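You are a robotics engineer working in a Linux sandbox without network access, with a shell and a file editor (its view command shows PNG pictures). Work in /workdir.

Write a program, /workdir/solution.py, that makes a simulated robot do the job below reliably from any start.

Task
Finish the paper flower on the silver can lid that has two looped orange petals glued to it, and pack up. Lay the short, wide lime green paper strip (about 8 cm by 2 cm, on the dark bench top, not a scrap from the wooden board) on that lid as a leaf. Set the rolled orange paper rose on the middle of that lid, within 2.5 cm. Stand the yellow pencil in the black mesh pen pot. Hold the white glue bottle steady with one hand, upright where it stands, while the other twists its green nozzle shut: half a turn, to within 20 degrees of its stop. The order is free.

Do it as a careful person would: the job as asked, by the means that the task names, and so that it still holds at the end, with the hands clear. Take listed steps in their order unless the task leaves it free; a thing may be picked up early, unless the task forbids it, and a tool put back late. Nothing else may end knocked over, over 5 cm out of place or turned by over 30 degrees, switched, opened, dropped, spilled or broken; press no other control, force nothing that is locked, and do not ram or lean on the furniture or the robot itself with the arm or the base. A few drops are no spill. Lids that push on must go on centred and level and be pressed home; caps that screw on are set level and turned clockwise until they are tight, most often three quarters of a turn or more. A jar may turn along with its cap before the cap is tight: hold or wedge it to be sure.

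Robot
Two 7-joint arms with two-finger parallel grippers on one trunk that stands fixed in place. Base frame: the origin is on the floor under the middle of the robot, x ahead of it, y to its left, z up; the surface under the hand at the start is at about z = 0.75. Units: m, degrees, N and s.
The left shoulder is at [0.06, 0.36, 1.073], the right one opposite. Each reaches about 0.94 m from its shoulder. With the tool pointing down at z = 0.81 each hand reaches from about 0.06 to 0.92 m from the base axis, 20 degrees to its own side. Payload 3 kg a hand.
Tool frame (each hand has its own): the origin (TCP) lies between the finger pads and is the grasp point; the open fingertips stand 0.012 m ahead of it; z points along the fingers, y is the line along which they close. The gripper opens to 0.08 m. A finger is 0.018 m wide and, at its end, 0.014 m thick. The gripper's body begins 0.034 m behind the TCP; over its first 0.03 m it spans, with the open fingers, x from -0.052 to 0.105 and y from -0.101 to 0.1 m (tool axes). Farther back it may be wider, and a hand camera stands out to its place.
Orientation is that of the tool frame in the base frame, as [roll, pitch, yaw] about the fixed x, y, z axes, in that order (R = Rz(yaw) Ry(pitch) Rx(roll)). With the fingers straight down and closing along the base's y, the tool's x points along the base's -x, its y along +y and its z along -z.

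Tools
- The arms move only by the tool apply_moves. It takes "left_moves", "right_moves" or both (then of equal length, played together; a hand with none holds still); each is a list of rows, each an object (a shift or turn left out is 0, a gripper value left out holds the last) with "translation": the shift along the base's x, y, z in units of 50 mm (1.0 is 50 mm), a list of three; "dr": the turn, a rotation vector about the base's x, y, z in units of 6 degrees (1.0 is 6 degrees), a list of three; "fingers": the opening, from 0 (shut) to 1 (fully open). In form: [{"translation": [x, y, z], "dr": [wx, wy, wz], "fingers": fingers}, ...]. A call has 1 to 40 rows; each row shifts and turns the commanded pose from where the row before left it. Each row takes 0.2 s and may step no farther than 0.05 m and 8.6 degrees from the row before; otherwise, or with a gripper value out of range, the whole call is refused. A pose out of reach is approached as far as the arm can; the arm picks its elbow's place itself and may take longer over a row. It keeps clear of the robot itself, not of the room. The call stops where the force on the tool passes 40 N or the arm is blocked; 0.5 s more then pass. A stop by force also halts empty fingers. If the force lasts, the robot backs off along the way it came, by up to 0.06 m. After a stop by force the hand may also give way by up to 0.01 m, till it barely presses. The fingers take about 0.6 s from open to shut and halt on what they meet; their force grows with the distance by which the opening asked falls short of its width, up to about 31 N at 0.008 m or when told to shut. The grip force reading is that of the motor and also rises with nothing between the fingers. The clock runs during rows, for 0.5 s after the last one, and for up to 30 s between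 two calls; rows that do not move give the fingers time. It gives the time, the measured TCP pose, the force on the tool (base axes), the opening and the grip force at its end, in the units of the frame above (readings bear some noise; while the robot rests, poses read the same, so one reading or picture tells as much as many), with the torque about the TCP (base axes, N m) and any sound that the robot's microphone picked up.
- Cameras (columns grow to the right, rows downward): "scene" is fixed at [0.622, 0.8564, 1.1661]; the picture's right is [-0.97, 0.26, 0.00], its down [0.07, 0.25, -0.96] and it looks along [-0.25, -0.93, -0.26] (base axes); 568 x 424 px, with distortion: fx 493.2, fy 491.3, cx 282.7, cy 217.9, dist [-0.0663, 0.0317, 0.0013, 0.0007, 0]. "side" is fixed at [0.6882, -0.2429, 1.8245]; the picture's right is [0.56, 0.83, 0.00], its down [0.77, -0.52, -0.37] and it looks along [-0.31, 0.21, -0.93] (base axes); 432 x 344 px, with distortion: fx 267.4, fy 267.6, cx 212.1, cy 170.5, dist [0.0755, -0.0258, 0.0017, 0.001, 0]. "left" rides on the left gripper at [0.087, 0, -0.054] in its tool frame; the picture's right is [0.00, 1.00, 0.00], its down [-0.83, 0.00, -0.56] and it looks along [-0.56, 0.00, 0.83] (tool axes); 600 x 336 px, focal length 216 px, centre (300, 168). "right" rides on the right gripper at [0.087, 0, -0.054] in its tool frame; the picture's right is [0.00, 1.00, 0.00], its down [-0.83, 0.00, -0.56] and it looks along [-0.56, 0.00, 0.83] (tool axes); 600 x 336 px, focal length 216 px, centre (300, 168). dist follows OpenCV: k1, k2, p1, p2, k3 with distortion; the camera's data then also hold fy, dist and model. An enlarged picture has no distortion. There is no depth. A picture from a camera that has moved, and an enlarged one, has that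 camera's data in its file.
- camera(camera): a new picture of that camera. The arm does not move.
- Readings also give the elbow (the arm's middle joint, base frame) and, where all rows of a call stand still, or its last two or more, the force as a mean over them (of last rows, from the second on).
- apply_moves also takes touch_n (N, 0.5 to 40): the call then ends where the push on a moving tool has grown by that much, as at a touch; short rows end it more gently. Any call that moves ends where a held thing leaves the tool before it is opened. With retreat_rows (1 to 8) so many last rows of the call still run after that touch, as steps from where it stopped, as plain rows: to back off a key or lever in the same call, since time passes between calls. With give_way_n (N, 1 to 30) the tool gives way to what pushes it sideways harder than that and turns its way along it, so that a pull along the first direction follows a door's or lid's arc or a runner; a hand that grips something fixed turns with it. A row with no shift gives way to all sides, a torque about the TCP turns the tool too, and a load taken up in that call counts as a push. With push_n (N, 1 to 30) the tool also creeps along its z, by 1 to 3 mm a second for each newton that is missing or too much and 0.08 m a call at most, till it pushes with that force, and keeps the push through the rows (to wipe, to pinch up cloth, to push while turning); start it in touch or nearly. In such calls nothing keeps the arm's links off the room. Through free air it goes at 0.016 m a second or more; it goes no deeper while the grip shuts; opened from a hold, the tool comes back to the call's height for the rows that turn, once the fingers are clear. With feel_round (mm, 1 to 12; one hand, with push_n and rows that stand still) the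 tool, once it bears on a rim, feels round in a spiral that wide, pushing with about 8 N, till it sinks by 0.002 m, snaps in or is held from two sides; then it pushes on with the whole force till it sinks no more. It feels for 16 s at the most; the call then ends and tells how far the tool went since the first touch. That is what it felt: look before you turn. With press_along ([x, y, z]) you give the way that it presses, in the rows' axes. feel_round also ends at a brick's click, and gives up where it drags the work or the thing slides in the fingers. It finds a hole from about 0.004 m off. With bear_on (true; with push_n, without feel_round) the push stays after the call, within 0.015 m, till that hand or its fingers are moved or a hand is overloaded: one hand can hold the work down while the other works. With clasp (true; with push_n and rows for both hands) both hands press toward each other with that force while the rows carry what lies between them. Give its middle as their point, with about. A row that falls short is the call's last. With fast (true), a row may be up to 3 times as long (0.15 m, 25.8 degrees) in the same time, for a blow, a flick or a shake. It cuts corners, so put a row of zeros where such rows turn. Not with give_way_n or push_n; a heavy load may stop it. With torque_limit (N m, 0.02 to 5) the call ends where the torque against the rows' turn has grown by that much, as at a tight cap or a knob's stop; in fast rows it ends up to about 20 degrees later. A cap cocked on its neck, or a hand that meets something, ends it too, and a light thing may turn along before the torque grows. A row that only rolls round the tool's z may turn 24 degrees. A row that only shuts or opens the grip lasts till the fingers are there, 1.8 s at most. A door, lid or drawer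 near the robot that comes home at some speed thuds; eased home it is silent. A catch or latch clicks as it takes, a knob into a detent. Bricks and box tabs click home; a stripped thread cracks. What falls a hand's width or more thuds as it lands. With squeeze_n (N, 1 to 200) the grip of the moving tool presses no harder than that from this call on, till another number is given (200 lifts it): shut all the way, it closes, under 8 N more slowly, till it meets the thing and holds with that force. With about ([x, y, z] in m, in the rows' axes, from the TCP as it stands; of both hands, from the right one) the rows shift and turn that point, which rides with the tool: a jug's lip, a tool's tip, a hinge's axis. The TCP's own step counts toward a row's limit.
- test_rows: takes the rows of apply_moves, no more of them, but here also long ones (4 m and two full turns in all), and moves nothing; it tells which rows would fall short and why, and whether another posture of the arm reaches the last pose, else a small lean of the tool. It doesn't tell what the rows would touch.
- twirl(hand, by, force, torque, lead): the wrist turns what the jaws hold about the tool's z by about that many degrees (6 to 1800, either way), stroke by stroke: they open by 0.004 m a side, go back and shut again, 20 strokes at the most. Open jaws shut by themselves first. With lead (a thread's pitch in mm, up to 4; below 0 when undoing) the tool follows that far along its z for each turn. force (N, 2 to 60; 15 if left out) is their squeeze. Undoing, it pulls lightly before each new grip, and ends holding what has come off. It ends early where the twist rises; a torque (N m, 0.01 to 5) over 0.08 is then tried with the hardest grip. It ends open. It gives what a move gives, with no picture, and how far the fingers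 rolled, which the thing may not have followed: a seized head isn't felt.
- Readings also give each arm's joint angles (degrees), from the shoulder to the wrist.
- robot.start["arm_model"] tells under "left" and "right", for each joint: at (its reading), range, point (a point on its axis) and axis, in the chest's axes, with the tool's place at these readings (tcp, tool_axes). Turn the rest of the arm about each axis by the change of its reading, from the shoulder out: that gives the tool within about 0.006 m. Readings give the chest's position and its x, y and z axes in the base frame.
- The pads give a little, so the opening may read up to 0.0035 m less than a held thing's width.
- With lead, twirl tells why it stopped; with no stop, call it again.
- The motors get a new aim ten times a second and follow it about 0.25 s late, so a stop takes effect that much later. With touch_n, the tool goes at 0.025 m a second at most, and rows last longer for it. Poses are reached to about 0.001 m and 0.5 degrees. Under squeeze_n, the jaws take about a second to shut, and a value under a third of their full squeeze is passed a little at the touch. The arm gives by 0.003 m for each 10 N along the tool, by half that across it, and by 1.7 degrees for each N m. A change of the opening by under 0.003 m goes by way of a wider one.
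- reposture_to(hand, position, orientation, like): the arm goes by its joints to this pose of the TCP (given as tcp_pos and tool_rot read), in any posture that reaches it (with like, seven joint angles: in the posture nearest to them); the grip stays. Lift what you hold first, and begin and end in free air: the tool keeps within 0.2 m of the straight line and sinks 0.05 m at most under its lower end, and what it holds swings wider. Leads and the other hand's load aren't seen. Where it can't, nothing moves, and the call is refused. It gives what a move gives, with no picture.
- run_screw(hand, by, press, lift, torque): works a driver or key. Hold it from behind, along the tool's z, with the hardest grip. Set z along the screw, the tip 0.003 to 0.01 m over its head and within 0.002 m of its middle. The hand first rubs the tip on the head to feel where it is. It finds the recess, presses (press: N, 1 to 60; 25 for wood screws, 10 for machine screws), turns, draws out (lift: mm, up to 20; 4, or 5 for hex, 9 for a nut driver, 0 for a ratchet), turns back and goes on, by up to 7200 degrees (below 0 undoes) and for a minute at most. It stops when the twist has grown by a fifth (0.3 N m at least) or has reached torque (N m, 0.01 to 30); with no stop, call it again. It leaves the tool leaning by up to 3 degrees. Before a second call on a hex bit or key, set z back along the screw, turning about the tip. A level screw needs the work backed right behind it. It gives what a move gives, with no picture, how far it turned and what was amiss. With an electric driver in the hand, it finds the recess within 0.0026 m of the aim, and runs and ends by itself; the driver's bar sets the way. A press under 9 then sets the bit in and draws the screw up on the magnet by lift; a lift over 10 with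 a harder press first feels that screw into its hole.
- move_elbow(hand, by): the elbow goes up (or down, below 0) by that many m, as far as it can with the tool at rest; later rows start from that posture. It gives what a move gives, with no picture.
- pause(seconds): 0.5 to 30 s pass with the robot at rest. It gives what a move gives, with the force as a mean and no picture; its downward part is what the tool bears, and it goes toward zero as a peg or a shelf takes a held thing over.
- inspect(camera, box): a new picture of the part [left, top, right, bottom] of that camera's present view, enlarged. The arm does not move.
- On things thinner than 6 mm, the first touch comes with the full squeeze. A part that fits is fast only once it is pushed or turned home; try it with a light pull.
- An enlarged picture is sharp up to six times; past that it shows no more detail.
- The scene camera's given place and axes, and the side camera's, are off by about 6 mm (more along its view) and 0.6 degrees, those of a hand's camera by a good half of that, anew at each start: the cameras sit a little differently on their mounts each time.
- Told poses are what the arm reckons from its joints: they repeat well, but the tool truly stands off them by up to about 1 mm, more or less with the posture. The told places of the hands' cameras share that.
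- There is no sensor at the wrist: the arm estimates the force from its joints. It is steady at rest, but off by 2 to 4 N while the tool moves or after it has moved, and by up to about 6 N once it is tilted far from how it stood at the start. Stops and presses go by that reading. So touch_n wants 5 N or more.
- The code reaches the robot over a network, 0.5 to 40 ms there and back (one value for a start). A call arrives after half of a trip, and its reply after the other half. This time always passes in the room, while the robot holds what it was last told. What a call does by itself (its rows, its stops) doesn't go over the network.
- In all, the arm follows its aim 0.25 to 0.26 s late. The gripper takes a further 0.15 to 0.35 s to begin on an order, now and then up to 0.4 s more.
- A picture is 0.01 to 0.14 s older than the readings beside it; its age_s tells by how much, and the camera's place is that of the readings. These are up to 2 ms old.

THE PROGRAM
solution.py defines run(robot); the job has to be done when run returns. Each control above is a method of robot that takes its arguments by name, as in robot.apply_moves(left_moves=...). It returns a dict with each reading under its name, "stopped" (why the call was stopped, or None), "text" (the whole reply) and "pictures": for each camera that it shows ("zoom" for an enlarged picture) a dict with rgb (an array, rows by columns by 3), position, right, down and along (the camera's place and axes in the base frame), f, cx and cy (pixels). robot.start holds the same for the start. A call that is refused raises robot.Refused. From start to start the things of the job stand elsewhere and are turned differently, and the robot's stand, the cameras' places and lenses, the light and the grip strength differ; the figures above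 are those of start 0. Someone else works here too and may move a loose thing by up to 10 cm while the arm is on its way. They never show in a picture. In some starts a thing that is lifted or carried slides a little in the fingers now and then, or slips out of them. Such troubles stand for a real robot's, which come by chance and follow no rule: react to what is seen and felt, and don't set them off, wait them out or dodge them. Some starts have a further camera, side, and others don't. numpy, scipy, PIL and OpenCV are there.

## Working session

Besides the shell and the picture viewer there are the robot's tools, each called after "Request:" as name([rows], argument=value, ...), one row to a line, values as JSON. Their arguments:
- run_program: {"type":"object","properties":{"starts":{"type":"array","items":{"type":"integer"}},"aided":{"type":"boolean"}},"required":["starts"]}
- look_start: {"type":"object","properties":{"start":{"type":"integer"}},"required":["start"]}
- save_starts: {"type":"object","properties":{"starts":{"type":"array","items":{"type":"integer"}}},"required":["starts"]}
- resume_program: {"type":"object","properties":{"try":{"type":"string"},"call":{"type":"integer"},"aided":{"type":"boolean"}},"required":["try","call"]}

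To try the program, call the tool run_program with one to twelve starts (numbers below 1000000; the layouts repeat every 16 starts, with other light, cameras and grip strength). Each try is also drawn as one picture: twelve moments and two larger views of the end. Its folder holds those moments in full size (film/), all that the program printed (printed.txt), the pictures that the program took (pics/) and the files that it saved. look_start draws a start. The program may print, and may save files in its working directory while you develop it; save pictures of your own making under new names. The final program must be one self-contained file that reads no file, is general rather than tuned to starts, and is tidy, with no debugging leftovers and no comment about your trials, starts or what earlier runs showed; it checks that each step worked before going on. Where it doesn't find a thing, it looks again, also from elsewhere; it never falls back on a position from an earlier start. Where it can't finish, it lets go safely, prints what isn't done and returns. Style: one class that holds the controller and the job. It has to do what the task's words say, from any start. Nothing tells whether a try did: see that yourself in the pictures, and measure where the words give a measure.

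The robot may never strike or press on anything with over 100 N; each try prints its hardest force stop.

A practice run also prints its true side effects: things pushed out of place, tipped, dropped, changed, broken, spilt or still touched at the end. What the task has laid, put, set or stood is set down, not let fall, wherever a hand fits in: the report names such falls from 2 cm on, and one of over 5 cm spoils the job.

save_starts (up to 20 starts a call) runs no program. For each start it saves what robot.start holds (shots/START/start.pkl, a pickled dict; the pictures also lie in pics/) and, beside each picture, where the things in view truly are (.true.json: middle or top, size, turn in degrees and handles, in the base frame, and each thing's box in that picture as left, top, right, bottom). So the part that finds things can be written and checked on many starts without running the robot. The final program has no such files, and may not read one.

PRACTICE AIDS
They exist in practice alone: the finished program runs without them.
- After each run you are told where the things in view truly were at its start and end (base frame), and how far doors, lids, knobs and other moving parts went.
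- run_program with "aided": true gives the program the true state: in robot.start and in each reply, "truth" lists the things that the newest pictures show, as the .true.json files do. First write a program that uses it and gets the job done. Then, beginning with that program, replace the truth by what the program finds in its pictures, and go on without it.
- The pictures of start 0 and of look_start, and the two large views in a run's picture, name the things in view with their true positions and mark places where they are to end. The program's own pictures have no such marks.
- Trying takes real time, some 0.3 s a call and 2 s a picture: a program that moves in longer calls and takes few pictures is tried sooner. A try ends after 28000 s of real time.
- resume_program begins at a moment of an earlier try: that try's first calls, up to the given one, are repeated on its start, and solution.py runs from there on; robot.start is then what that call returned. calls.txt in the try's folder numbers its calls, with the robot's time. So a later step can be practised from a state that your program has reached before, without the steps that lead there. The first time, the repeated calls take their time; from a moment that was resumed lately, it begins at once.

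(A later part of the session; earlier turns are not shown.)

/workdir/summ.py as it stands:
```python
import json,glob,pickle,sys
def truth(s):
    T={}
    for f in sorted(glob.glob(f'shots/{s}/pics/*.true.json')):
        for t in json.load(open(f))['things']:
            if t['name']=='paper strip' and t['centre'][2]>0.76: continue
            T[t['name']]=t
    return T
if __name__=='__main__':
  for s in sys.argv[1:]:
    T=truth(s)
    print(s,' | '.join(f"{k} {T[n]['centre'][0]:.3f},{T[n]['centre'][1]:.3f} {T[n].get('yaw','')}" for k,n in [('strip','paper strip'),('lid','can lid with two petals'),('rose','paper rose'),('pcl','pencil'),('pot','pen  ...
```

View /tmp/a.png

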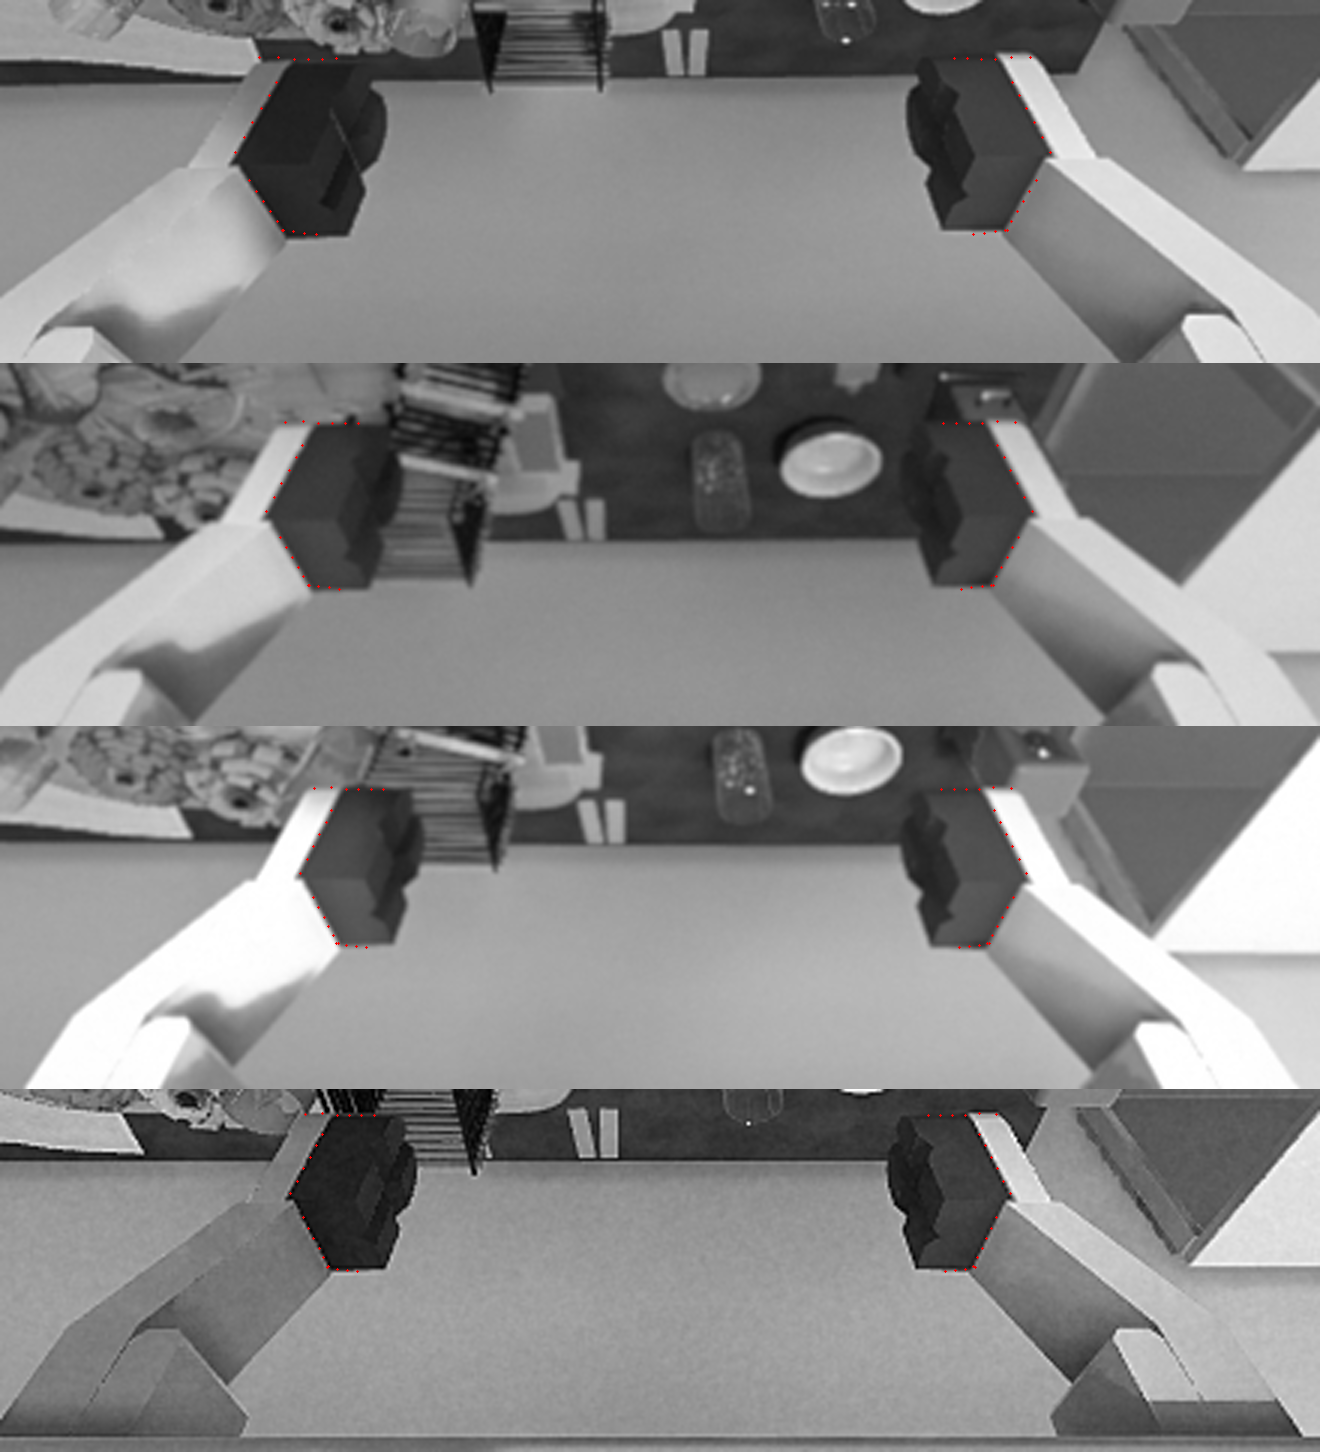

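```bash
cd /workdir; cat > dev/t4.py <<'E'
import pickle,cv2,numpy as np,glob,sys
sys.path.insert(0,'.')
from summ import truth
S={}
for f in sorted(glob.glob('shots/*/start.pkl')):
    st=pickle.load(open(f,'rb')); T=truth(f.split('/')[1])
    for h in('left','right'):
        p=st['pictures'][h]; M=np.array([p['right'],p['down'],p['along']]); im=p['rgb'].astype(np.float32)
        def pr(P):
            d=(np.atleast_2d(P)-p['position'])@M.T; return d[:,:2]/d[:,2:]*p['f']+[299.5,167.5]
        L=np.array(T['can lid with two petals']['centre'])
        hsv=cv2.cvtColor(im/255,cv2.COLOR_RGB2HSV)
        g=im[(hsv[...,1]<.3)&(hsv[...,2]<.45)&(hsv[...,2]>.08)&(np.arange(336)[:,None]<200)]; b=np.median(g,0)
        S.setdefault('benchrgb',[]).append([b[0]/b[1]*100,b[2]/b[1],b[1]/255])
        wb=cv2.cvtColor(im/255*(b.mean()/b*[1.03,1,.98]).astype(np.float32),cv2.COLOR_RGB2HSV)
        for n,P in dict(strip=T['paper strip']['centre'],rose=np.add(T['paper rose']['centre'],[0,0,.008]),pencil=T['pencil']['centre'],nozzle=np.add(T['glue nozzle']['centre'],[0,0,.002]),wood=L+[-.01,-.08,0],lid=L+[-.01,0,0],petal=L+[.042,.003,.018],body=np.add(T['glue bottle']['centre'],[0,0,.033]),sheet=L+[-.1,-.1,-.04]).items():
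            u,v=pr(P)[0].round().astype(int)
            if not(8<u<592 and 8<v<225): continue
            for tag,a in(('',hsv),('_wb',wb)):
                if n in('pencil','nozzle'):
                    w=a[v-3:v+4,u-3:u+4].reshape(-1,3); w=w[np.argsort(-w[:,1]*(w[:,2] if n=='pencil' else (w[:,0]>90)))[:4]]
                else: w=a[v-1:v+2,u-1:u+2].reshape(-1,3)
                S.setdefault(n+tag,[]).append(np.median(w,0))
for n,a in S.items():
    q=np.percentile(a,[0,5,50,95,100],axis=0); print(f'{n:10s}',len(a),q[:,0].round().astype(int),q[:,1].round(2),q[:,2].round(2))
E
python3 dev/t4.py
```

```text
benchrgb   72 [ 95  98 104 109 114] [0.9  0.92 0.96 1.01 1.02] [0.16 0.17 0.24 0.27 0.28]
strip      42 [67 69 75 78 80] [0.53 0.56 0.66 0.67 0.68] [0.6  0.62 0.75 0.86 0.93]
strip_wb   42 [73 74 75 76 77] [0.54 0.57 0.65 0.66 0.67] [0.59 0.61 0.74 0.86 0.93]
pencil     22 [29 32 37 41 42] [0.26 0.32 0.65 0.82 0.88] [0.42 0.69 0.79 0.92 0.95]
pencil_wb  22 [29 33 38 41 41] [0.29 0.34 0.64 0.81 0.86] [0.43 0.64 0.77 0.89 0.97]
nozzle     48 [ 94 121 139 144 150] [0.55 0.57 0.62 0.67 0.72] [0.15 0.16 0.26 0.37 0.43]
nozzle_wb  48 [ 95 123 141 145 147] [0.56 0.57 0.62 0.67 0.72] [0.15 0.16 0.26 0.38 0.43]
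body       48 [ 42  47  60 203 218] [0.1  0.11 0.22 0.31 0.4 ] [0.26 0.31 0.44 0.7  0.74]
body_wb    48 [ 48  52  62 206 217] [0.07 0.1  0.2  0.25 0.36] [0.26 0.31 0.44 0.69 0.74]
sheet      72 [19 20 21 22 22] [0.8  0.82 0.85 0.88 0.9 ] [0.39 0.45 0.6  0.74 0.78]
sheet_wb   72 [20 20 21 21 22] [0.81 0.82 0.85 0.88 0.9 ] [0.39 0.44 0.59 0.73 0.76]
rose       71 [25 27 30 33 33] [0.79 0.83 0.9  0.97 1.  ] [0.27 0.3  0.44 0.71 0.73]
rose_wb    71 [26 27 30 33 34] [0.79 0.83 0.91 0.97 1.  ] [0.26 0.3  0.44 0.68 0.73]
wood       71 [40 42 45 49 55] [0.44 0.45 0.52 0.56 0.6 ] [0.5  0.55 0.66 0.84 0.87]
wood_wb    71 [44 44 46 47 48] [0.46 0.47 0.5  0.53 0.54] [0.5  0.56 0.67 0.83 0.85]
lid        71 [ 27  98 193 208 212] [0.02 0.02 0.07 0.16 0.19] [0.31 0.36 0.49 0.69 0.75]
lid_wb     71 [186 194 204 209 222] [0.07 0.08 0.1  0.11 0.13] [0.31 0.35 0.51 0.71 0.78]
petal      70 [19 24 25 27 28] [0.72 0.74 0.79 0.84 1.  ] [0.27 0.54 0.77 0.94 0.98]
petal_wb   70 [19 24 25 27 29] [0.7  0.75 0.79 0.85 1.  ] [0.27 0.56 0.76 0.93 0.97]
```

```bash
cd /workdir && ls -la . dev runs | head -100 && cat dev/lib.py
```

```text
.:
total 44
drwxr-xr-x  7 agent agent 4096 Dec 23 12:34 .
drwxr-xr-x 22 root  root  4096 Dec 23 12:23 ..
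drwxr-xr-x  2 agent agent 4096 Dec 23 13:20 dev
-rw-r--r--  1 agent agent  598 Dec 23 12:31 mont.py
drwxr-xr-x  2 agent agent 4096 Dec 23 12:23 pics
drwxr-xr-x 15 agent agent 4096 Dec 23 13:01 runs
drwxr-xr-x 38 agent agent 4096 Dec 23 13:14 shots
-rw-r--r--  1 agent agent 7030 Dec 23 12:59 solution.py
drwxr-xr-x  3 agent agent 4096 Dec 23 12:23 start0
-rw-r--r--  1 agent agent  591 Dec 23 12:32 summ.py

dev:
total 48
drwxr-xr-x 2 agent agent 4096 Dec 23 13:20 .
drwxr-xr-x 7 agent agent 4096 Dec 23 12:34 ..
-rw-r--r-- 1 agent agent  946 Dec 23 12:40 e1.py
-rw-r--r-- 1 agent agent  924 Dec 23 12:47 e2.py
-rw-r--r-- 1 agent agent 1568 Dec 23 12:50 e3.py
-rw-r--r-- 1 agent agent 1554 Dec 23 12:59 e4.py
-rw-r--r-- 1 agent agent 5476 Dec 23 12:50 lib.py
-rw-r--r-- 1 agent agent 1006 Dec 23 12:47 t1.py
-rw-r--r-- 1 agent agent  675 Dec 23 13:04 t2.py
-rw-r--r-- 1 agent agent 3506 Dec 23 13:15 t3.py
-rw-r--r-- 1 agent agent 1765 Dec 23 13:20 t4.py

runs:
total 60
drwxr-xr-x 15 agent agent 4096 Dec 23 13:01 .
drwxr-xr-x  7 agent agent 4096 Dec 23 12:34 ..
drwxr-xr-x  4 agent agent 4096 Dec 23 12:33 002_start3
drwxr-xr-x  4 agent agent 4096 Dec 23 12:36 003_start5
drwxr-xr-x  4 agent agent 4096 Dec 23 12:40 004_start5
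drwxr-xr-x  4 agent agent 4096 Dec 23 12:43 005_start5
drwxr-xr-x  4 agent agent 4096 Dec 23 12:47 006_start5
drwxr-xr-x  4 agent agent 4096 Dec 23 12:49 007_start5
drwxr-xr-x  4 agent agent 4096 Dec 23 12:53 008_start5
drwxr-xr-x  4 agent agent 4096 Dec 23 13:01 009_start17
drwxr-xr-x  4 agent agent 4096 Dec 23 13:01 009_start19
drwxr-xr-x  4 agent agent 4096 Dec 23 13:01 009_start20
drwxr-xr-x  4 agent agent 4096 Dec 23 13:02 009_start24
drwxr-xr-x  4 agent agent 4096 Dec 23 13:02 009_start30
drwxr-xr-x  4 agent agent 4096 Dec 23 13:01 009_start31
import numpy as np, cv2
from scipy.spatial.transform import Rotation as Rot
np.set_printoptions(precision=4,suppress=True,linewidth=200)
def Rz(a): return Rot.from_euler('z',a,degrees=True).as_matrix()
def Ry(a): return Rot.from_euler('y',a,degrees=True).as_matrix()
def Rx(a): return Rot.from_euler('x',a,degrees=True).as_matrix()
DOWN=np.diag([-1.,1,-1])
def tool(yaw=0,lean=0): return Rz(yaw)@Ry(-lean)@DOWN   # lean>0: fingers point forward
class X:
    def __init__(s,robot):
        s.r=robot; s.st=dict(robot.start); s.T={}; s.up(robot.start)
    def up(s,r):
        s.st.update(r)
        for t in r.get('truth',[]) or []:
            if t['name']=='paper strip' and 'can lid with two petals' in s.T:
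                l=s.T['can lid with two petals']['centre']
                if t['centre'][0]>l[0]+0.03 and t['centre'][1]<l[1]-0.08: continue
            s.T[t['name']]=t
        return r
    def p(s,h): return np.array(s.st[h+'_tcp_pos'])
    def R(s,h): return Rot.from_euler('xyz',s.st[h+'_tool_rot'],degrees=True).as_matrix()
    def rows(s,h,p=None,R=None,f=None,step=0.04,ang=7):
        d=np.zeros(3) if p is None else np.array(p)-s.p(h)
        w=np.zeros(3) if R is None else Rot.from_matrix(R@s.R(h).T).as_rotvec(degrees=True)
        n=max(1,int(np.ceil(max(np.linalg.norm(d)/step,np.linalg.norm(w)/ang))))
        row={'translation':list(map(float,d/n/0.05)),'dr':list(map(float,w/n/6))}
        if f is not None: row['fingers']=f/0.08
        return [row]*n
    def go(s,h,p=None,R=None,f=None,step=0.04,ang=7,**k):
        rows=s.rows(h,p,R,f,step,ang)
        for i in range(0,len(rows),40):
            r=s.up(s.r.apply_moves(**{h+'_moves':rows[i:i+40]},**k))
            if r['stopped']: (print('stopped',r['stopped'][:150]) if 'as was asked' not in r['stopped'] else 0); break
        return r
    def do(s,h,rows,**k):
        r=s.up(s.r.apply_moves(**{h+'_moves':rows},**k))
        if r['stopped']: (print('stopped',r['stopped'][:150]) if 'as was asked' not in r['stopped'] else 0)
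        return r
    def grip(s,h,f,n=1,**k): return s.do(h,[{'fingers':f/0.08}]*n,**k)
    def show(s,h,tag=''):
        st=s.st; print(tag,st['time'],st[h+'_tcp_pos'],st[h+'_tool_rot'],'F',st[h+'_wrist_force'],'gap',st[h+'_finger_gap'],st[h+'_grip_force'])
    def cam(s,c): return s.up(s.r.camera(camera=c))['pictures'][c]
    def zoom(s,c,box): return s.up(s.r.inspect(camera=c,box=[int(b) for b in box]))['pictures']['zoom']
    def zoomat(s,c,P,w=80):
        k=s.r.start['pictures'].get(c) if c in('scene','side') else None
        if k is None: 
            R=s.R(c); k=dict(position=s.p(c)+R@[0.087,0,-0.054],right=R@[0,1,0],down=R@[-.83,0,-.56],along=R@[-.56,0,.83],f=216,cx=300,cy=168)
        d=np.array(P)-k['position']; z=d@k['along']; u=k['cx']+k['f']*(d@k['right'])/z; v=k['cy']+k['f']*(d@k['down'])/z
        H,W=s.r.start['pictures'][c]['rgb'].shape[:2]
        return s.zoom(c,[max(0,u-w/2),max(0,v-w*.28),min(W,u+w/2),min(H,v+w*.28)])
    def tr(s,n):
        t=s.T[n]; print('   truth',n,{k:v for k,v in t.items() if k in('centre','own_corners','top_z','lies_open','yaw','tilt','now','foot_top_z')})
def lookR(a,up=(0,0,1)):
    """tool rotation such that the hand camera looks along a with picture-up ~ up"""
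    a=np.array(a,float); a/=np.linalg.norm(a); r=np.cross(a,up); r/=np.linalg.norm(r); d=np.cross(a,r)
    C=np.array([[0,1,0],[-.8277,0,-.5612],[-.5612,0,.8277]]).T
    return np.array([r,d,a]).T@C.T
def rpy(R): return [float(v) for v in Rot.from_matrix(R).as_euler('xyz',degrees=True)]
class Kin:
    def __init__(s,start,h):
        m=start['arm_model'][h]; c=np.array(start['chest position']); A=np.array(start['chest axes']).T
        s.at=np.array(m['at']); s.rng=np.array(m['range']); s.pt=c+np.array(m['point'])@A.T; s.ax=np.array(m['axis'])@A.T
        s.ax/=np.linalg.norm(s.ax,axis=1)[:,None]
        s.tcp=c+A@m['tcp']; s.R0=A@np.array(m['tool_axes']).T
    def fk(s,q):
        q=np.atleast_2d(q); n=len(q); R=np.tile(np.eye(3),(n,1,1)); t=np.zeros((n,3)); P=[];Ax=[]
        for i in range(7):
            p=R@s.pt[i]+t; a=R@s.ax[i]; P.append(p);Ax.append(a)
            R=R@Rot.from_rotvec(np.radians(q[:,i]-s.at[i])[:,None]*s.ax[i]).as_matrix(); t=p-R@s.pt[i]
        return R@s.tcp+t,R@s.R0,np.stack(P,1),np.stack(Ax,1)
    def ik(s,p,R,q,it=60,margin=4):
        q=np.array(q,float)
        for _ in range(it):
            pp,RR,P,A=s.fk(q)
            e=np.concatenate([p-pp,0.3*Rot.from_matrix(R@RR.transpose(0,2,1)).as_rotvec()],1)
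            J=np.concatenate([np.cross(A,pp[:,None]-P),0.3*A],2).transpose(0,2,1)
            for k in range(2):
                dq=(J.transpose(0,2,1)@np.linalg.solve(J@J.transpose(0,2,1)+1e-3*np.eye(6),e[...,None]))[...,0]
                bl=((q<=s.rng[:,0]+margin)&(dq<0))|((q>=s.rng[:,1]-margin)&(dq>0))
                J=J*~bl[:,None,:]
            dq=np.degrees(dq); dq*=np.minimum(1,20/np.maximum(np.abs(dq).max(1),1e-9))[:,None]
            q=np.clip(q+dq,s.rng[:,0]+margin,s.rng[:,1]-margin)
        return q,np.linalg.norm(e,axis=1)
def side(az,pitch):
    z=Rz(az)@Ry(pitch)@[1,0,0]; x=Rz(az)@Ry(pitch)@[0,0,1.]; return np.array([x,np.cross(z,x),z]).T
def best_q(K,p,R,N=80):
    rng=np.random.default_rng(0)
    q0=rng.uniform(K.rng[:,0],K.rng[:,1],(N,7)); q0[:,:4]=K.at[:4]+rng.normal(0,25,(N,4))
    q,e=K.ik(p,R,q0); _,_,P,A=K.fk(q)
    ok=(e<1e-3)&(P[:,4,2]>p[2]+0.03)&(P[:,3,2]>1.1)
    m=np.minimum(q-K.rng[:,0],K.rng[:,1]-q).min(1)*ok
    return q[m.argmax()]
```

```bash
cd /workdir && cat dev/t3.py; echo ------; cat summ.py; echo -----; cat mont.py; echo ----; ls shots/0 shots/0/pics; cat shots/0/pics/000_left.json; head -c 2500 shots/0/pics/000_side.true.json
```

```text
exec(open('dev/lib.py').read())
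import pickle,glob
from scipy import ndimage as ni
from scipy.optimize import least_squares
V=[]
for f in sorted(glob.glob('shots/*/start.pkl'))+sorted(glob.glob('runs/009*/data.pkl')):
    st=pickle.load(open(f,'rb')); st=st.get('start',st)
    for h in('left','right'):
        p=st['pictures'][h]; R=Rot.from_euler('xyz',st[h+'_tool_rot'],degrees=True).as_matrix()
        V.append(dict(g=p['rgb'].astype(np.float32).mean(2),c=R.T@(p['position']-st[h+'_tcp_pos']),M=np.array([p['right'],p['down'],p['along']])@R,f=p['f'],name=f+h))
print(np.mean([v['c'] for v in V],0),np.std([v['c'] for v in V],0),np.mean([v['M'] for v in V],0),set(v['f'] for v in V))
c0=np.mean([v['c'] for v in V],0); M=np.mean([v['M'] for v in V],0); f=215.8
def bp(u,v,x):
    d=M.T@[(u+.5-300)/f,(v+.5-168)/f,1]; return c0+d*(x-c0[0])/d[0]
px=[((414.5,240),(426.3,261.5),.009),((425.5,270),(416.5,286),.009),((398,237.6),(411,237.3),.009),((413,288.2),(402,288.2),-.009),((422,236.7),(416,236.7),.009)]
E=np.array([[bp(*a,x),bp(*b,x)] for a,b,x in px]); E[1,0]=bp(425.5,270,.0075); E[1,1]=bp(416.5,286,-.007)
def pts(E):
    A=[];B=[];S=[]
    for k,(a,b) in enumerate(E):
        n=[6,6,4,4,2][k]
        for m in(1,-1):
            for t in np.linspace(0,1,n): A.append((a+(b-a)*t)*[1,m,1]); B.append((b-a)*[1,m,1]); S.append(m)
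    return np.array(A),np.array(B),np.array(S)
def pr(P,o):
    d=(P-c0-o[...,None,:])@M.T; return d[...,:2]/d[...,2:]*f+[299.5,167.5]
def normals(A,B,S):
    t=pr(A+B*.01,np.zeros(3))-pr(A,np.zeros(3)); t/=np.linalg.norm(t,axis=1)[:,None]; return np.c_[t[:,1],-t[:,0]]*S[:,None]
def fit(v,E):
    A,B,S=pts(E); N=normals(A,B,S); o=np.zeros(3)
    for step,r,sg in((.001,11,1.5),(.0003,4,.8),(.0001,3,.6)):
        g=cv2.GaussianBlur(np.log(v['g']+10),(0,0),sg)
        G=np.stack(np.meshgrid(*[np.arange(-r,r+1)*step]*3),-1).reshape(-1,3)+o
        uv=pr(A,G); s=lambda q: ni.map_coordinates(g,[q[...,1],q[...,0]],order=1,mode='nearest')
        sc=np.clip(s(uv+N*sg)-s(uv-N*sg),-.1,.6).mean(1); o=G[sc.argmax()]
    off=np.arange(-3,3.01,.1); q=pr(A,o)[None]+off[:,None,None]*N
    gr=s(q+N*.7)-s(q-N*.7)
    return o,sc.max(),pr(A,o)+off[gr.argmax(0)][:,None]*N,gr.max(0),N
for it in range(3):
    F=[fit(v,E) for v in V]; O=np.array([x[0] for x in F]); print('mean',O.mean(0),'std',O.std(0),'score',np.percentile([x[1] for x in F],[0,10,50]))
    meas=np.array([x[2] for x in F]); W=np.array([np.clip(x[3],0,.3) for x in F]); N=F[0][4]; n=len(V)
    nn=np.cross(E[:,1]-E[:,0],[1,0,0]); nn[1]=[0,1,0]; nn/=np.linalg.norm(nn,axis=1)[:,None]; mv=lambda x: x[:10].reshape(5,2,1)*nn[:,None]
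    def res(x):
        E2=E+mv(x); O2=O+x[20:].reshape(n,3)
        return np.r_[(((pr(pts(E2)[0],O2)-meas)*N).sum(-1)*W/.3).ravel(),O2.mean(0)*1e5,x[:20]*100]
    r=least_squares(res,np.zeros(20+3*n),loss='soft_l1',f_scale=.5,x_scale=1e-3,max_nfev=15); E=E+mv(r.x); print('rms',np.sqrt(np.mean(r.fun**2)))
print((E-[0,.04,0]).round(4).tolist()); print(np.abs(O).max(0))

R=r.fun[:meas[...,0].size].reshape(n,-1); print(np.median(R,0).round(1)); print(np.median(np.abs(R),0).round(1)); print(np.median(W,0).round(2))
out=[]
for i in np.argsort([x[1] for x in F])[[0,1,2,40]]:
    im=cv2.cvtColor(cv2.resize(V[i]['g'].astype(np.uint8)[215:,80:520],None,fx=3,fy=3,interpolation=cv2.INTER_CUBIC),cv2.COLOR_GRAY2BGR)
    for u,v in pr(pts(E)[0],O[i]): cv2.circle(im,(int((u+.5-80)*3),int((v+.5-215)*3)),1,(0,0,255),-1)
    out.append(im)
cv2.imwrite('/tmp/a.png',np.vstack(out))
------
import json,glob,pickle,sys
def truth(s):
    T={}
    for f in sorted(glob.glob(f'shots/{s}/pics/*.true.json')):
        for t in json.load(open(f))['things']:
            if t['name']=='paper strip' and t['centre'][2]>0.76: continue
            T[t['name']]=t
    return T
if __name__=='__main__':
  for s in sys.argv[1:]:
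    T=truth(s)
    print(s,' | '.join(f"{k} {T[n]['centre'][0]:.3f},{T[n]['centre'][1]:.3f} {T[n].get('yaw','')}" for k,n in [('strip','paper strip'),('lid','can lid with two petals'),('rose','paper rose'),('pcl','pencil'),('pot','pen pot'),('bot','glue bottle')]))
-----
import sys,cv2,numpy as np
def mont(files,out,cols,w=None,h=None):
    ims=[cv2.imread(f) for f in files]
    w=w or ims[0].shape[1]; h=h or int(ims[0].shape[0]*w/ims[0].shape[1])
    ims=[cv2.resize(i,(w,h),interpolation=cv2.INTER_CUBIC) for i in ims]
    for i,f in zip(ims,files): cv2.putText(i,'/'.join(f.split('/')[-3:]),(3,12),0,0.4,(0,255,255),1)
    while len(ims)%cols: ims.append(np.zeros_like(ims[0]))
    cv2.imwrite(out,np.vstack([np.hstack(ims[i:i+cols]) for i in range(0,len(ims),cols)]))
if __name__=='__main__':
    mont(sys.argv[4:],sys.argv[1],int(sys.argv[2]),int(sys.argv[3]))
----
shots/0:
pics
start.pkl

shots/0/pics:
000_left.json
000_left.png
000_left.true.json
000_right.json
000_right.png
000_right.true.json
000_scene.json
000_scene.png
000_scene.true.json
000_side.json
000_side.png
000_side.true.json
{"position": [0.2458, 0.0483, 1.2087], "right": [-0.0002, 1.0, -0.0004], "down": [0.8272, 0.0004, 0.5618], "along": [0.5618, -0.0002, -0.8272], "f": 215.8, "cx": 300.0, "cy": 168.0, "age_s": 0.015}{"time_s": 0.0, "things": [{"name": "paper strip", "centre": [0.48, -0.25, 0.75], "corners": [[0.522, -0.242, 0.75], [0.439, -0.239, 0.75], [0.438, -0.259, 0.75], [0.521, -0.261, 0.75]], "top_z": 0.75, "own_corners": [[0.439, -0.239, 0.75], [0.438, -0.259, 0.75], [0.521, -0.261, 0.75], [0.522, -0.242, 0.75]], "lies_open": 1.0, "box": [172, 223, 188, 244]}, {"name": "can lid with two petals", "centre": [0.759, -0.169, 0.791], "size": [0.093, 0.093, 0.002], "yaw": -90.0, "tilt": 0, "foot_top_z": [0.79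, 0.792], "box": [226, 272, 253, 302]}, {"name": "paper rose", "centre": [0.729, -0.002, 0.801], "size": [0.053, 0.054, 0.023], "yaw": -21.0, "tilt": 0, "foot_top_z": [0.79, 0.813], "box": [265, 243, 280, 258]}, {"name": "pencil", "centre": [0.371, -0.004, 0.753], "size": [0.17, 0.007, 0.006], "yaw": -61.0, "tilt": 0, "foot_top_z": [0.75, 0.756], "box": [206, 163, 225, 196]}, {"name": "pen pot", "centre": [0.463, 0.284, 0.799], "size": [0.08, 0.08, 0.098], "yaw": 138.0, "tilt": 0, "foot_top_z": [0.75, 0.848], "box": [273, 142, 299, 169]}, {"name": "glue bottle", "centre": [0.45, -0.311, 0.808], "size": [0.054, 0.028, 0.116], "yaw": -116.0, "tilt": 0, "foot_top_z": [0.75, 0.866], "box": [152, 228, 169, 240]}, {"name": "glue nozzle", "centre": [0.45, -0.311, 0.879], "handles": [[0.45, -0.311, 0.878]], "moves": "turns", "axis": [0.0, 0.0, 1.0], "pivot": [0.45, -0.311, 0.87], "now": 180.0, "shut_open": [0.0, 180.0]}, {"name": "glue bottle collar", "centre": [0.45, -0.311, 0.861], "size": [0.028, 0.028, 0.017], "yaw": -116.0, "tilt": 0, "foot_top_z": [0.852, 0.869], "box": [153, 227, 161, 236]}]}
```

```bash
cd /workdir && cat dev/e3.py; echo -----; cat dev/e4.py; echo ----; cat dev/t4.py; python -c "
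import pickle
d=pickle.load(open('runs/009_start20/data.pkl','rb'))
print(d['start'].keys()); print(d['start']['arm_model']); print([ (v['tag'],v['hand']) for v in d['views']]); print(d['start']['pictures'].keys())
print({k:v for k,v in d['start']['pictures']['scene'].items() if k!='rgb'})
"; ls runs/009_start20/pics | head -50
```

```text
def run(robot):
    x=X(robot); K={h:Kin(robot.start,h) for h in('left','right')}
    b=np.array(x.T['glue bottle']['centre']); b[2]=0; az=124; H,W='right','left'
    def rep(h,p,R,q):
        x.up(robot.reposture_to(hand=h,position=[float(v) for v in p],orientation=rpy(R),like=[float(v) for v in q])); x.show(h); print(q,x.st[h+'_joint angles'])
    x.go(W,[0.45,0.35,1.15])
    R=side(az,8); g=b+[0,0,0.805]; a=Rz(az)@[1,0,0]
    q=best_q(K[H],g,R); hv=g-0.07*a+[0,0,0.2]
    qh,_=K[H].ik(hv,R,q[None])
    rep(H,hv,R,qh[0])
    x.go(H,g-0.07*a,R,step=0.03); x.cam(H); x.show(H); print(x.st[H+'_joint angles'],q)
    x.go(H,g,R,step=0.015); x.show(H)
    x.grip(H,0,n=2,squeeze_n=12); x.show(H,'held'); x.cam(H); x.tr('glue bottle')
    n=b+[0,0,0.884]
    R=tool(az+180)
    q=best_q(K[W],n,R); qh,_=K[W].ik(n+[0,0,0.15],R,q[None]); rep(W,n+[0,0,0.15],R,qh[0])
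    x.go(W,n+[0,0,0.06],R,f=0.034)
    for sg in(1,-1):
        t=robot.test_rows(**{W+'_moves':[{'translation':[0,0,-0.06/0.05]}]+[{'dr':[0,0,sg*10/6]}]*18}); print(t['text'][:300])
    x.go(W,n,R,step=0.015); x.show(W); x.cam(W); x.cam(H); x.zoomat('scene',n,220)
    for i in range(4):
        x.grip(W,0,n=2,squeeze_n=10); x.show(W,'grip'); print(x.st[W+'_torque'],x.st[H+'_torque'])
        for j in range(2):
            x.go(W,n,Rz(-30)@x.R(W),ang=5); print(x.st[W+'_torque'],x.st[H+'_torque'],x.st[W+'_finger_gap'])
        x.zoomat(H,n,120); print(x.T['glue nozzle']['now'],x.T['glue bottle']['yaw'],x.T['glue bottle']['centre'],x.T['glue bottle']['tilt'])
        x.grip(W,0.034); x.go(W,n,R)
-----
import pickle
def run(robot):
    x=X(robot); D={'start':robot.start,'views':[]}
    def both(pl,Rl,pr,Rr):
        n=max(len(x.rows('left',pl,Rl)),len(x.rows('right',pr,Rr))); rows={}
        for h,p,R in(('left',pl,Rl),('right',pr,Rr)):
            r=x.rows(h,p,R); rows[h+'_moves']=[{k:[v*len(r)/n for v in r[0][k]] for k in r[0]}]*n
        r=x.up(robot.apply_moves(**rows))
        if r['stopped']: print(r['stopped'][:100])
    def snap(h,tag,P=None,w=0):
        p=x.cam(h) if P is None else x.zoomat(h,P,w)
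        D['views'].append(dict(p,hand=h,tag=tag,tcp=x.p(h),R=x.R(h),gap=x.st[h+'_finger_gap'],truth={k:dict(v) for k,v in x.T.items()}))
    both([0.46,0.22,1.13],tool(0,-34),[0.46,-0.22,1.13],tool(0,-34))
    for h in('left','right'): snap(h,'top')
    both([0.66,0.2,1.08],tool(-70,-10),[0.66,-0.2,1.08],tool(70,-10))
    for h in('left','right'): snap(h,'far')
    both([0.35,0.45,1.15],tool(0),[0.35,-0.45,1.15],tool(0))
    for n,dz,lean in(('glue bottle',0.2,-34),('pen pot',0.2,-20),('pencil',0.22,-10),('paper rose',0.2,-5),('can lid with two petals',0.2,-5)):
        c=np.array(x.T[n]['centre']); h='left' if c[1]>0.03 else 'right'; sg=1 if h=='left' else -1
        yaw=np.degrees(np.arctan2(c[1]-sg*0.36,c[0]-0.06))
        R=tool(yaw,lean); a=R@[-.56,0,.83]; cam=c-a*(dz+0.07)/-a[2]
        x.go(h,cam-R@[0.087,0,-0.054],R); snap(h,n)
        if n in('glue bottle','pen pot'): snap(h,n+' zoom',c+[0,0,0.04],130 if n=='glue bottle' else 250)
        x.go(h,[0.35,sg*0.45,1.15],tool(0))
    pickle.dump(D,open('data.pkl','wb'))
----
import pickle,cv2,numpy as np,glob,sys
sys.path.insert(0,'.')
from summ import truth
S={}
for f in sorted(glob.glob('shots/*/start.pkl')):
    st=pickle.load(open(f,'rb')); T=truth(f.split('/')[1])
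    for h in('left','right'):
        p=st['pictures'][h]; M=np.array([p['right'],p['down'],p['along']]); im=p['rgb'].astype(np.float32)
        def pr(P):
            d=(np.atleast_2d(P)-p['position'])@M.T; return d[:,:2]/d[:,2:]*p['f']+[299.5,167.5]
        L=np.array(T['can lid with two petals']['centre'])
        hsv=cv2.cvtColor(im/255,cv2.COLOR_RGB2HSV)
        g=im[(hsv[...,1]<.3)&(hsv[...,2]<.45)&(hsv[...,2]>.08)&(np.arange(336)[:,None]<200)]; b=np.median(g,0)
        S.setdefault('benchrgb',[]).append([b[0]/b[1]*100,b[2]/b[1],b[1]/255])
        wb=cv2.cvtColor(im/255*(b.mean()/b*[1.03,1,.98]).astype(np.float32),cv2.COLOR_RGB2HSV)
        for n,P in dict(strip=T['paper strip']['centre'],rose=np.add(T['paper rose']['centre'],[0,0,.008]),pencil=T['pencil']['centre'],nozzle=np.add(T['glue nozzle']['centre'],[0,0,.002]),wood=L+[-.01,-.08,0],lid=L+[-.01,0,0],petal=L+[.042,.003,.018],body=np.add(T['glue bottle']['centre'],[0,0,.033]),sheet=L+[-.1,-.1,-.04]).items():
            u,v=pr(P)[0].round().astype(int)
            if not(8<u<592 and 8<v<225): continue
            for tag,a in(('',hsv),('_wb',wb)):
                if n in('pencil','nozzle'):
                    w=a[v-3:v+4,u-3:u+4].reshape(-1,3); w=w[np.argsort(-w[:,1]*(w[:,2] if n=='pencil' else (w[:,0]>90)))[:4]]
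                else: w=a[v-1:v+2,u-1:u+2].reshape(-1,3)
                S.setdefault(n+tag,[]).append(np.median(w,0))
for n,a in S.items():
    q=np.percentile(a,[0,5,50,95,100],axis=0); print(f'{n:10s}',len(a),q[:,0].round().astype(int),q[:,1].round(2),q[:,2].round(2))
dict_keys(['stopped', 'text', 'time', 'left_tcp_pos', 'left_tool_rot', 'left_wrist_force', 'left_torque', 'left_finger_gap', 'left_grip_force', 'left_joint angles', 'left_elbow', 'right_tcp_pos', 'right_tool_rot', 'right_wrist_force', 'right_torque', 'right_finger_gap', 'right_grip_force', 'right_joint angles', 'right_elbow', 'chest position', 'chest axes', 'truth', 'pictures', 'arm_model'])
{'left': {'at': [22.09, 8.54, 6.07, 90.25, -0.91, 81.26, 28.23], 'range': [[-164.0, 164.0], [-99.0, 99.0], [-164.0, 164.0], [6.0, 174.0], [-164.0, 164.0], [-33.0, 179.0], [-209.0, 119.0]], 'point': [[0.06, 0.36, 0.0], [0.06, 0.36, 0.0], [0.1035, 0.3424, 0.3125], [0.1754, 0.3038, 0.3003], [0.5214, 0.1195, 0.3235], [0.5214, 0.1195, 0.3235], [0.5989, 0.0778, 0.2165]], 'axis': [[0.0, 0.0, -1.0], [0.3761, 0.9266, 0.0], [-0.1376, 0.0558, -0.9889], [0.4708, 0.8821, -0.0157], [-0.8708, 0.4675, 0.152], [0.473, 0.8811, -0.0001], [0.0001, 0.0, 1.0]], 'slides': [False, False, False, False, False, False, False], 'tcp': [0.5989, 0.0778, 0.1165], 'tool_axes': [[-1.0, 0.0001, 0.0001], [0.0001, 1.0, 0.0], [-0.0001, 0.0, -1.0]]}, 'right': {'at': [1.24, -36.84, 4.86, 130.02, 2.93, 86.7, 4.98], 'range': [[-164.0, 164.0], [-99.0, 99.0], [-164.0, 164.0], [6.0, 174.0], [-164.0, 164.0], [-33.0, 179.0], [-209.0, 119.0]], 'point': [[0.06, -0.36, 0.0], [0.06, -0.36, 0.0], [-0.1294, -0.3641, 0.2529], [-0.0638, -0.3557, 0.3022], [0.3224, -0.3179, 0.3625], [0.3224, -0.3179, 0.3625], [0.4102, -0.3102, 0.2556]], 'axis': [[0.0, 0.0, 1.0], [-0.0216,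 0.9998, 0.0], [-0.5995, -0.013, 0.8003], [-0.0894, 0.9947, -0.0508], [0.9946, 0.0865, -0.057], [-0.0866, 0.9962, 0.0002], [0.0005, 0.0003, -1.0]], 'slides': [False, False, False, False, False, False, False], 'tcp': [0.4102, -0.3102, 0.1556], 'tool_axes': [[-1.0, 0.0003, -0.0005], [0.0003, 1.0, 0.0003], [0.0005, 0.0003, -1.0]]}}
[('top', 'left'), ('top', 'right'), ('far', 'left'), ('far', 'right'), ('glue bottle', 'right'), ('glue bottle zoom', 'right'), ('pen pot', 'left'), ('pen pot zoom', 'left'), ('pencil', 'right'), ('paper rose', 'left'), ('can lid with two petals', 'right')]
dict_keys(['scene', 'right', 'left', 'side'])
{'position': array([ 0.3819, -0.8657,  1.1405]), 'right': array([ 0.999 , -0.0442,  0.    ]), 'down': array([-0.0103, -0.2329, -0.9724]), 'along': array([ 0.043 ,  0.9715, -0.2332]), 'f': 484.1, 'cx': 282.7, 'cy': 217.9, 'fy': 482.2, 'dist': array([-0.0663,  0.0317,  0.0013,  0.0007,  0.    ]), 'model': 'radial', 'age_s': 0.034}
000_left.json
000_left.png
000_right.json
000_right.png
000_scene.json
000_scene.png
000_side.json
000_side.png
002_left.json
002_left.png
003_right.json
003_right.png
006_left.json
006_left.png
007_right.json
007_right.png
011_right.json
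011_right.png
012_zoom.json
012_zoom.png
015_left.json
015_left.png
016_zoom.json
016_zoom.png
020_right.json
020_right.png
024_left.json
024_left.png
028_right.json
028_right.png
```

```bash
cd /workdir && python - <<'E'
import pickle,cv2,numpy as np
d=pickle.load(open('runs/009_start20/data.pkl','rb'))
ims=[cv2.cvtColor(v['rgb'],cv2.COLOR_RGB2BGR) for v in d['views']]
for i,v in zip(ims,d['views']): cv2.putText(i,v['tag'],(3,12),0,0.45,(0,255,255),1)
while len(ims)%3: ims.append(np.zeros_like(ims[0]))
cv2.imwrite('/tmp/a.png',np.vstack([np.hstack(ims[i:i+3]) for i in range(0,len(ims),3)]))
E
```

```text
(no output)
```

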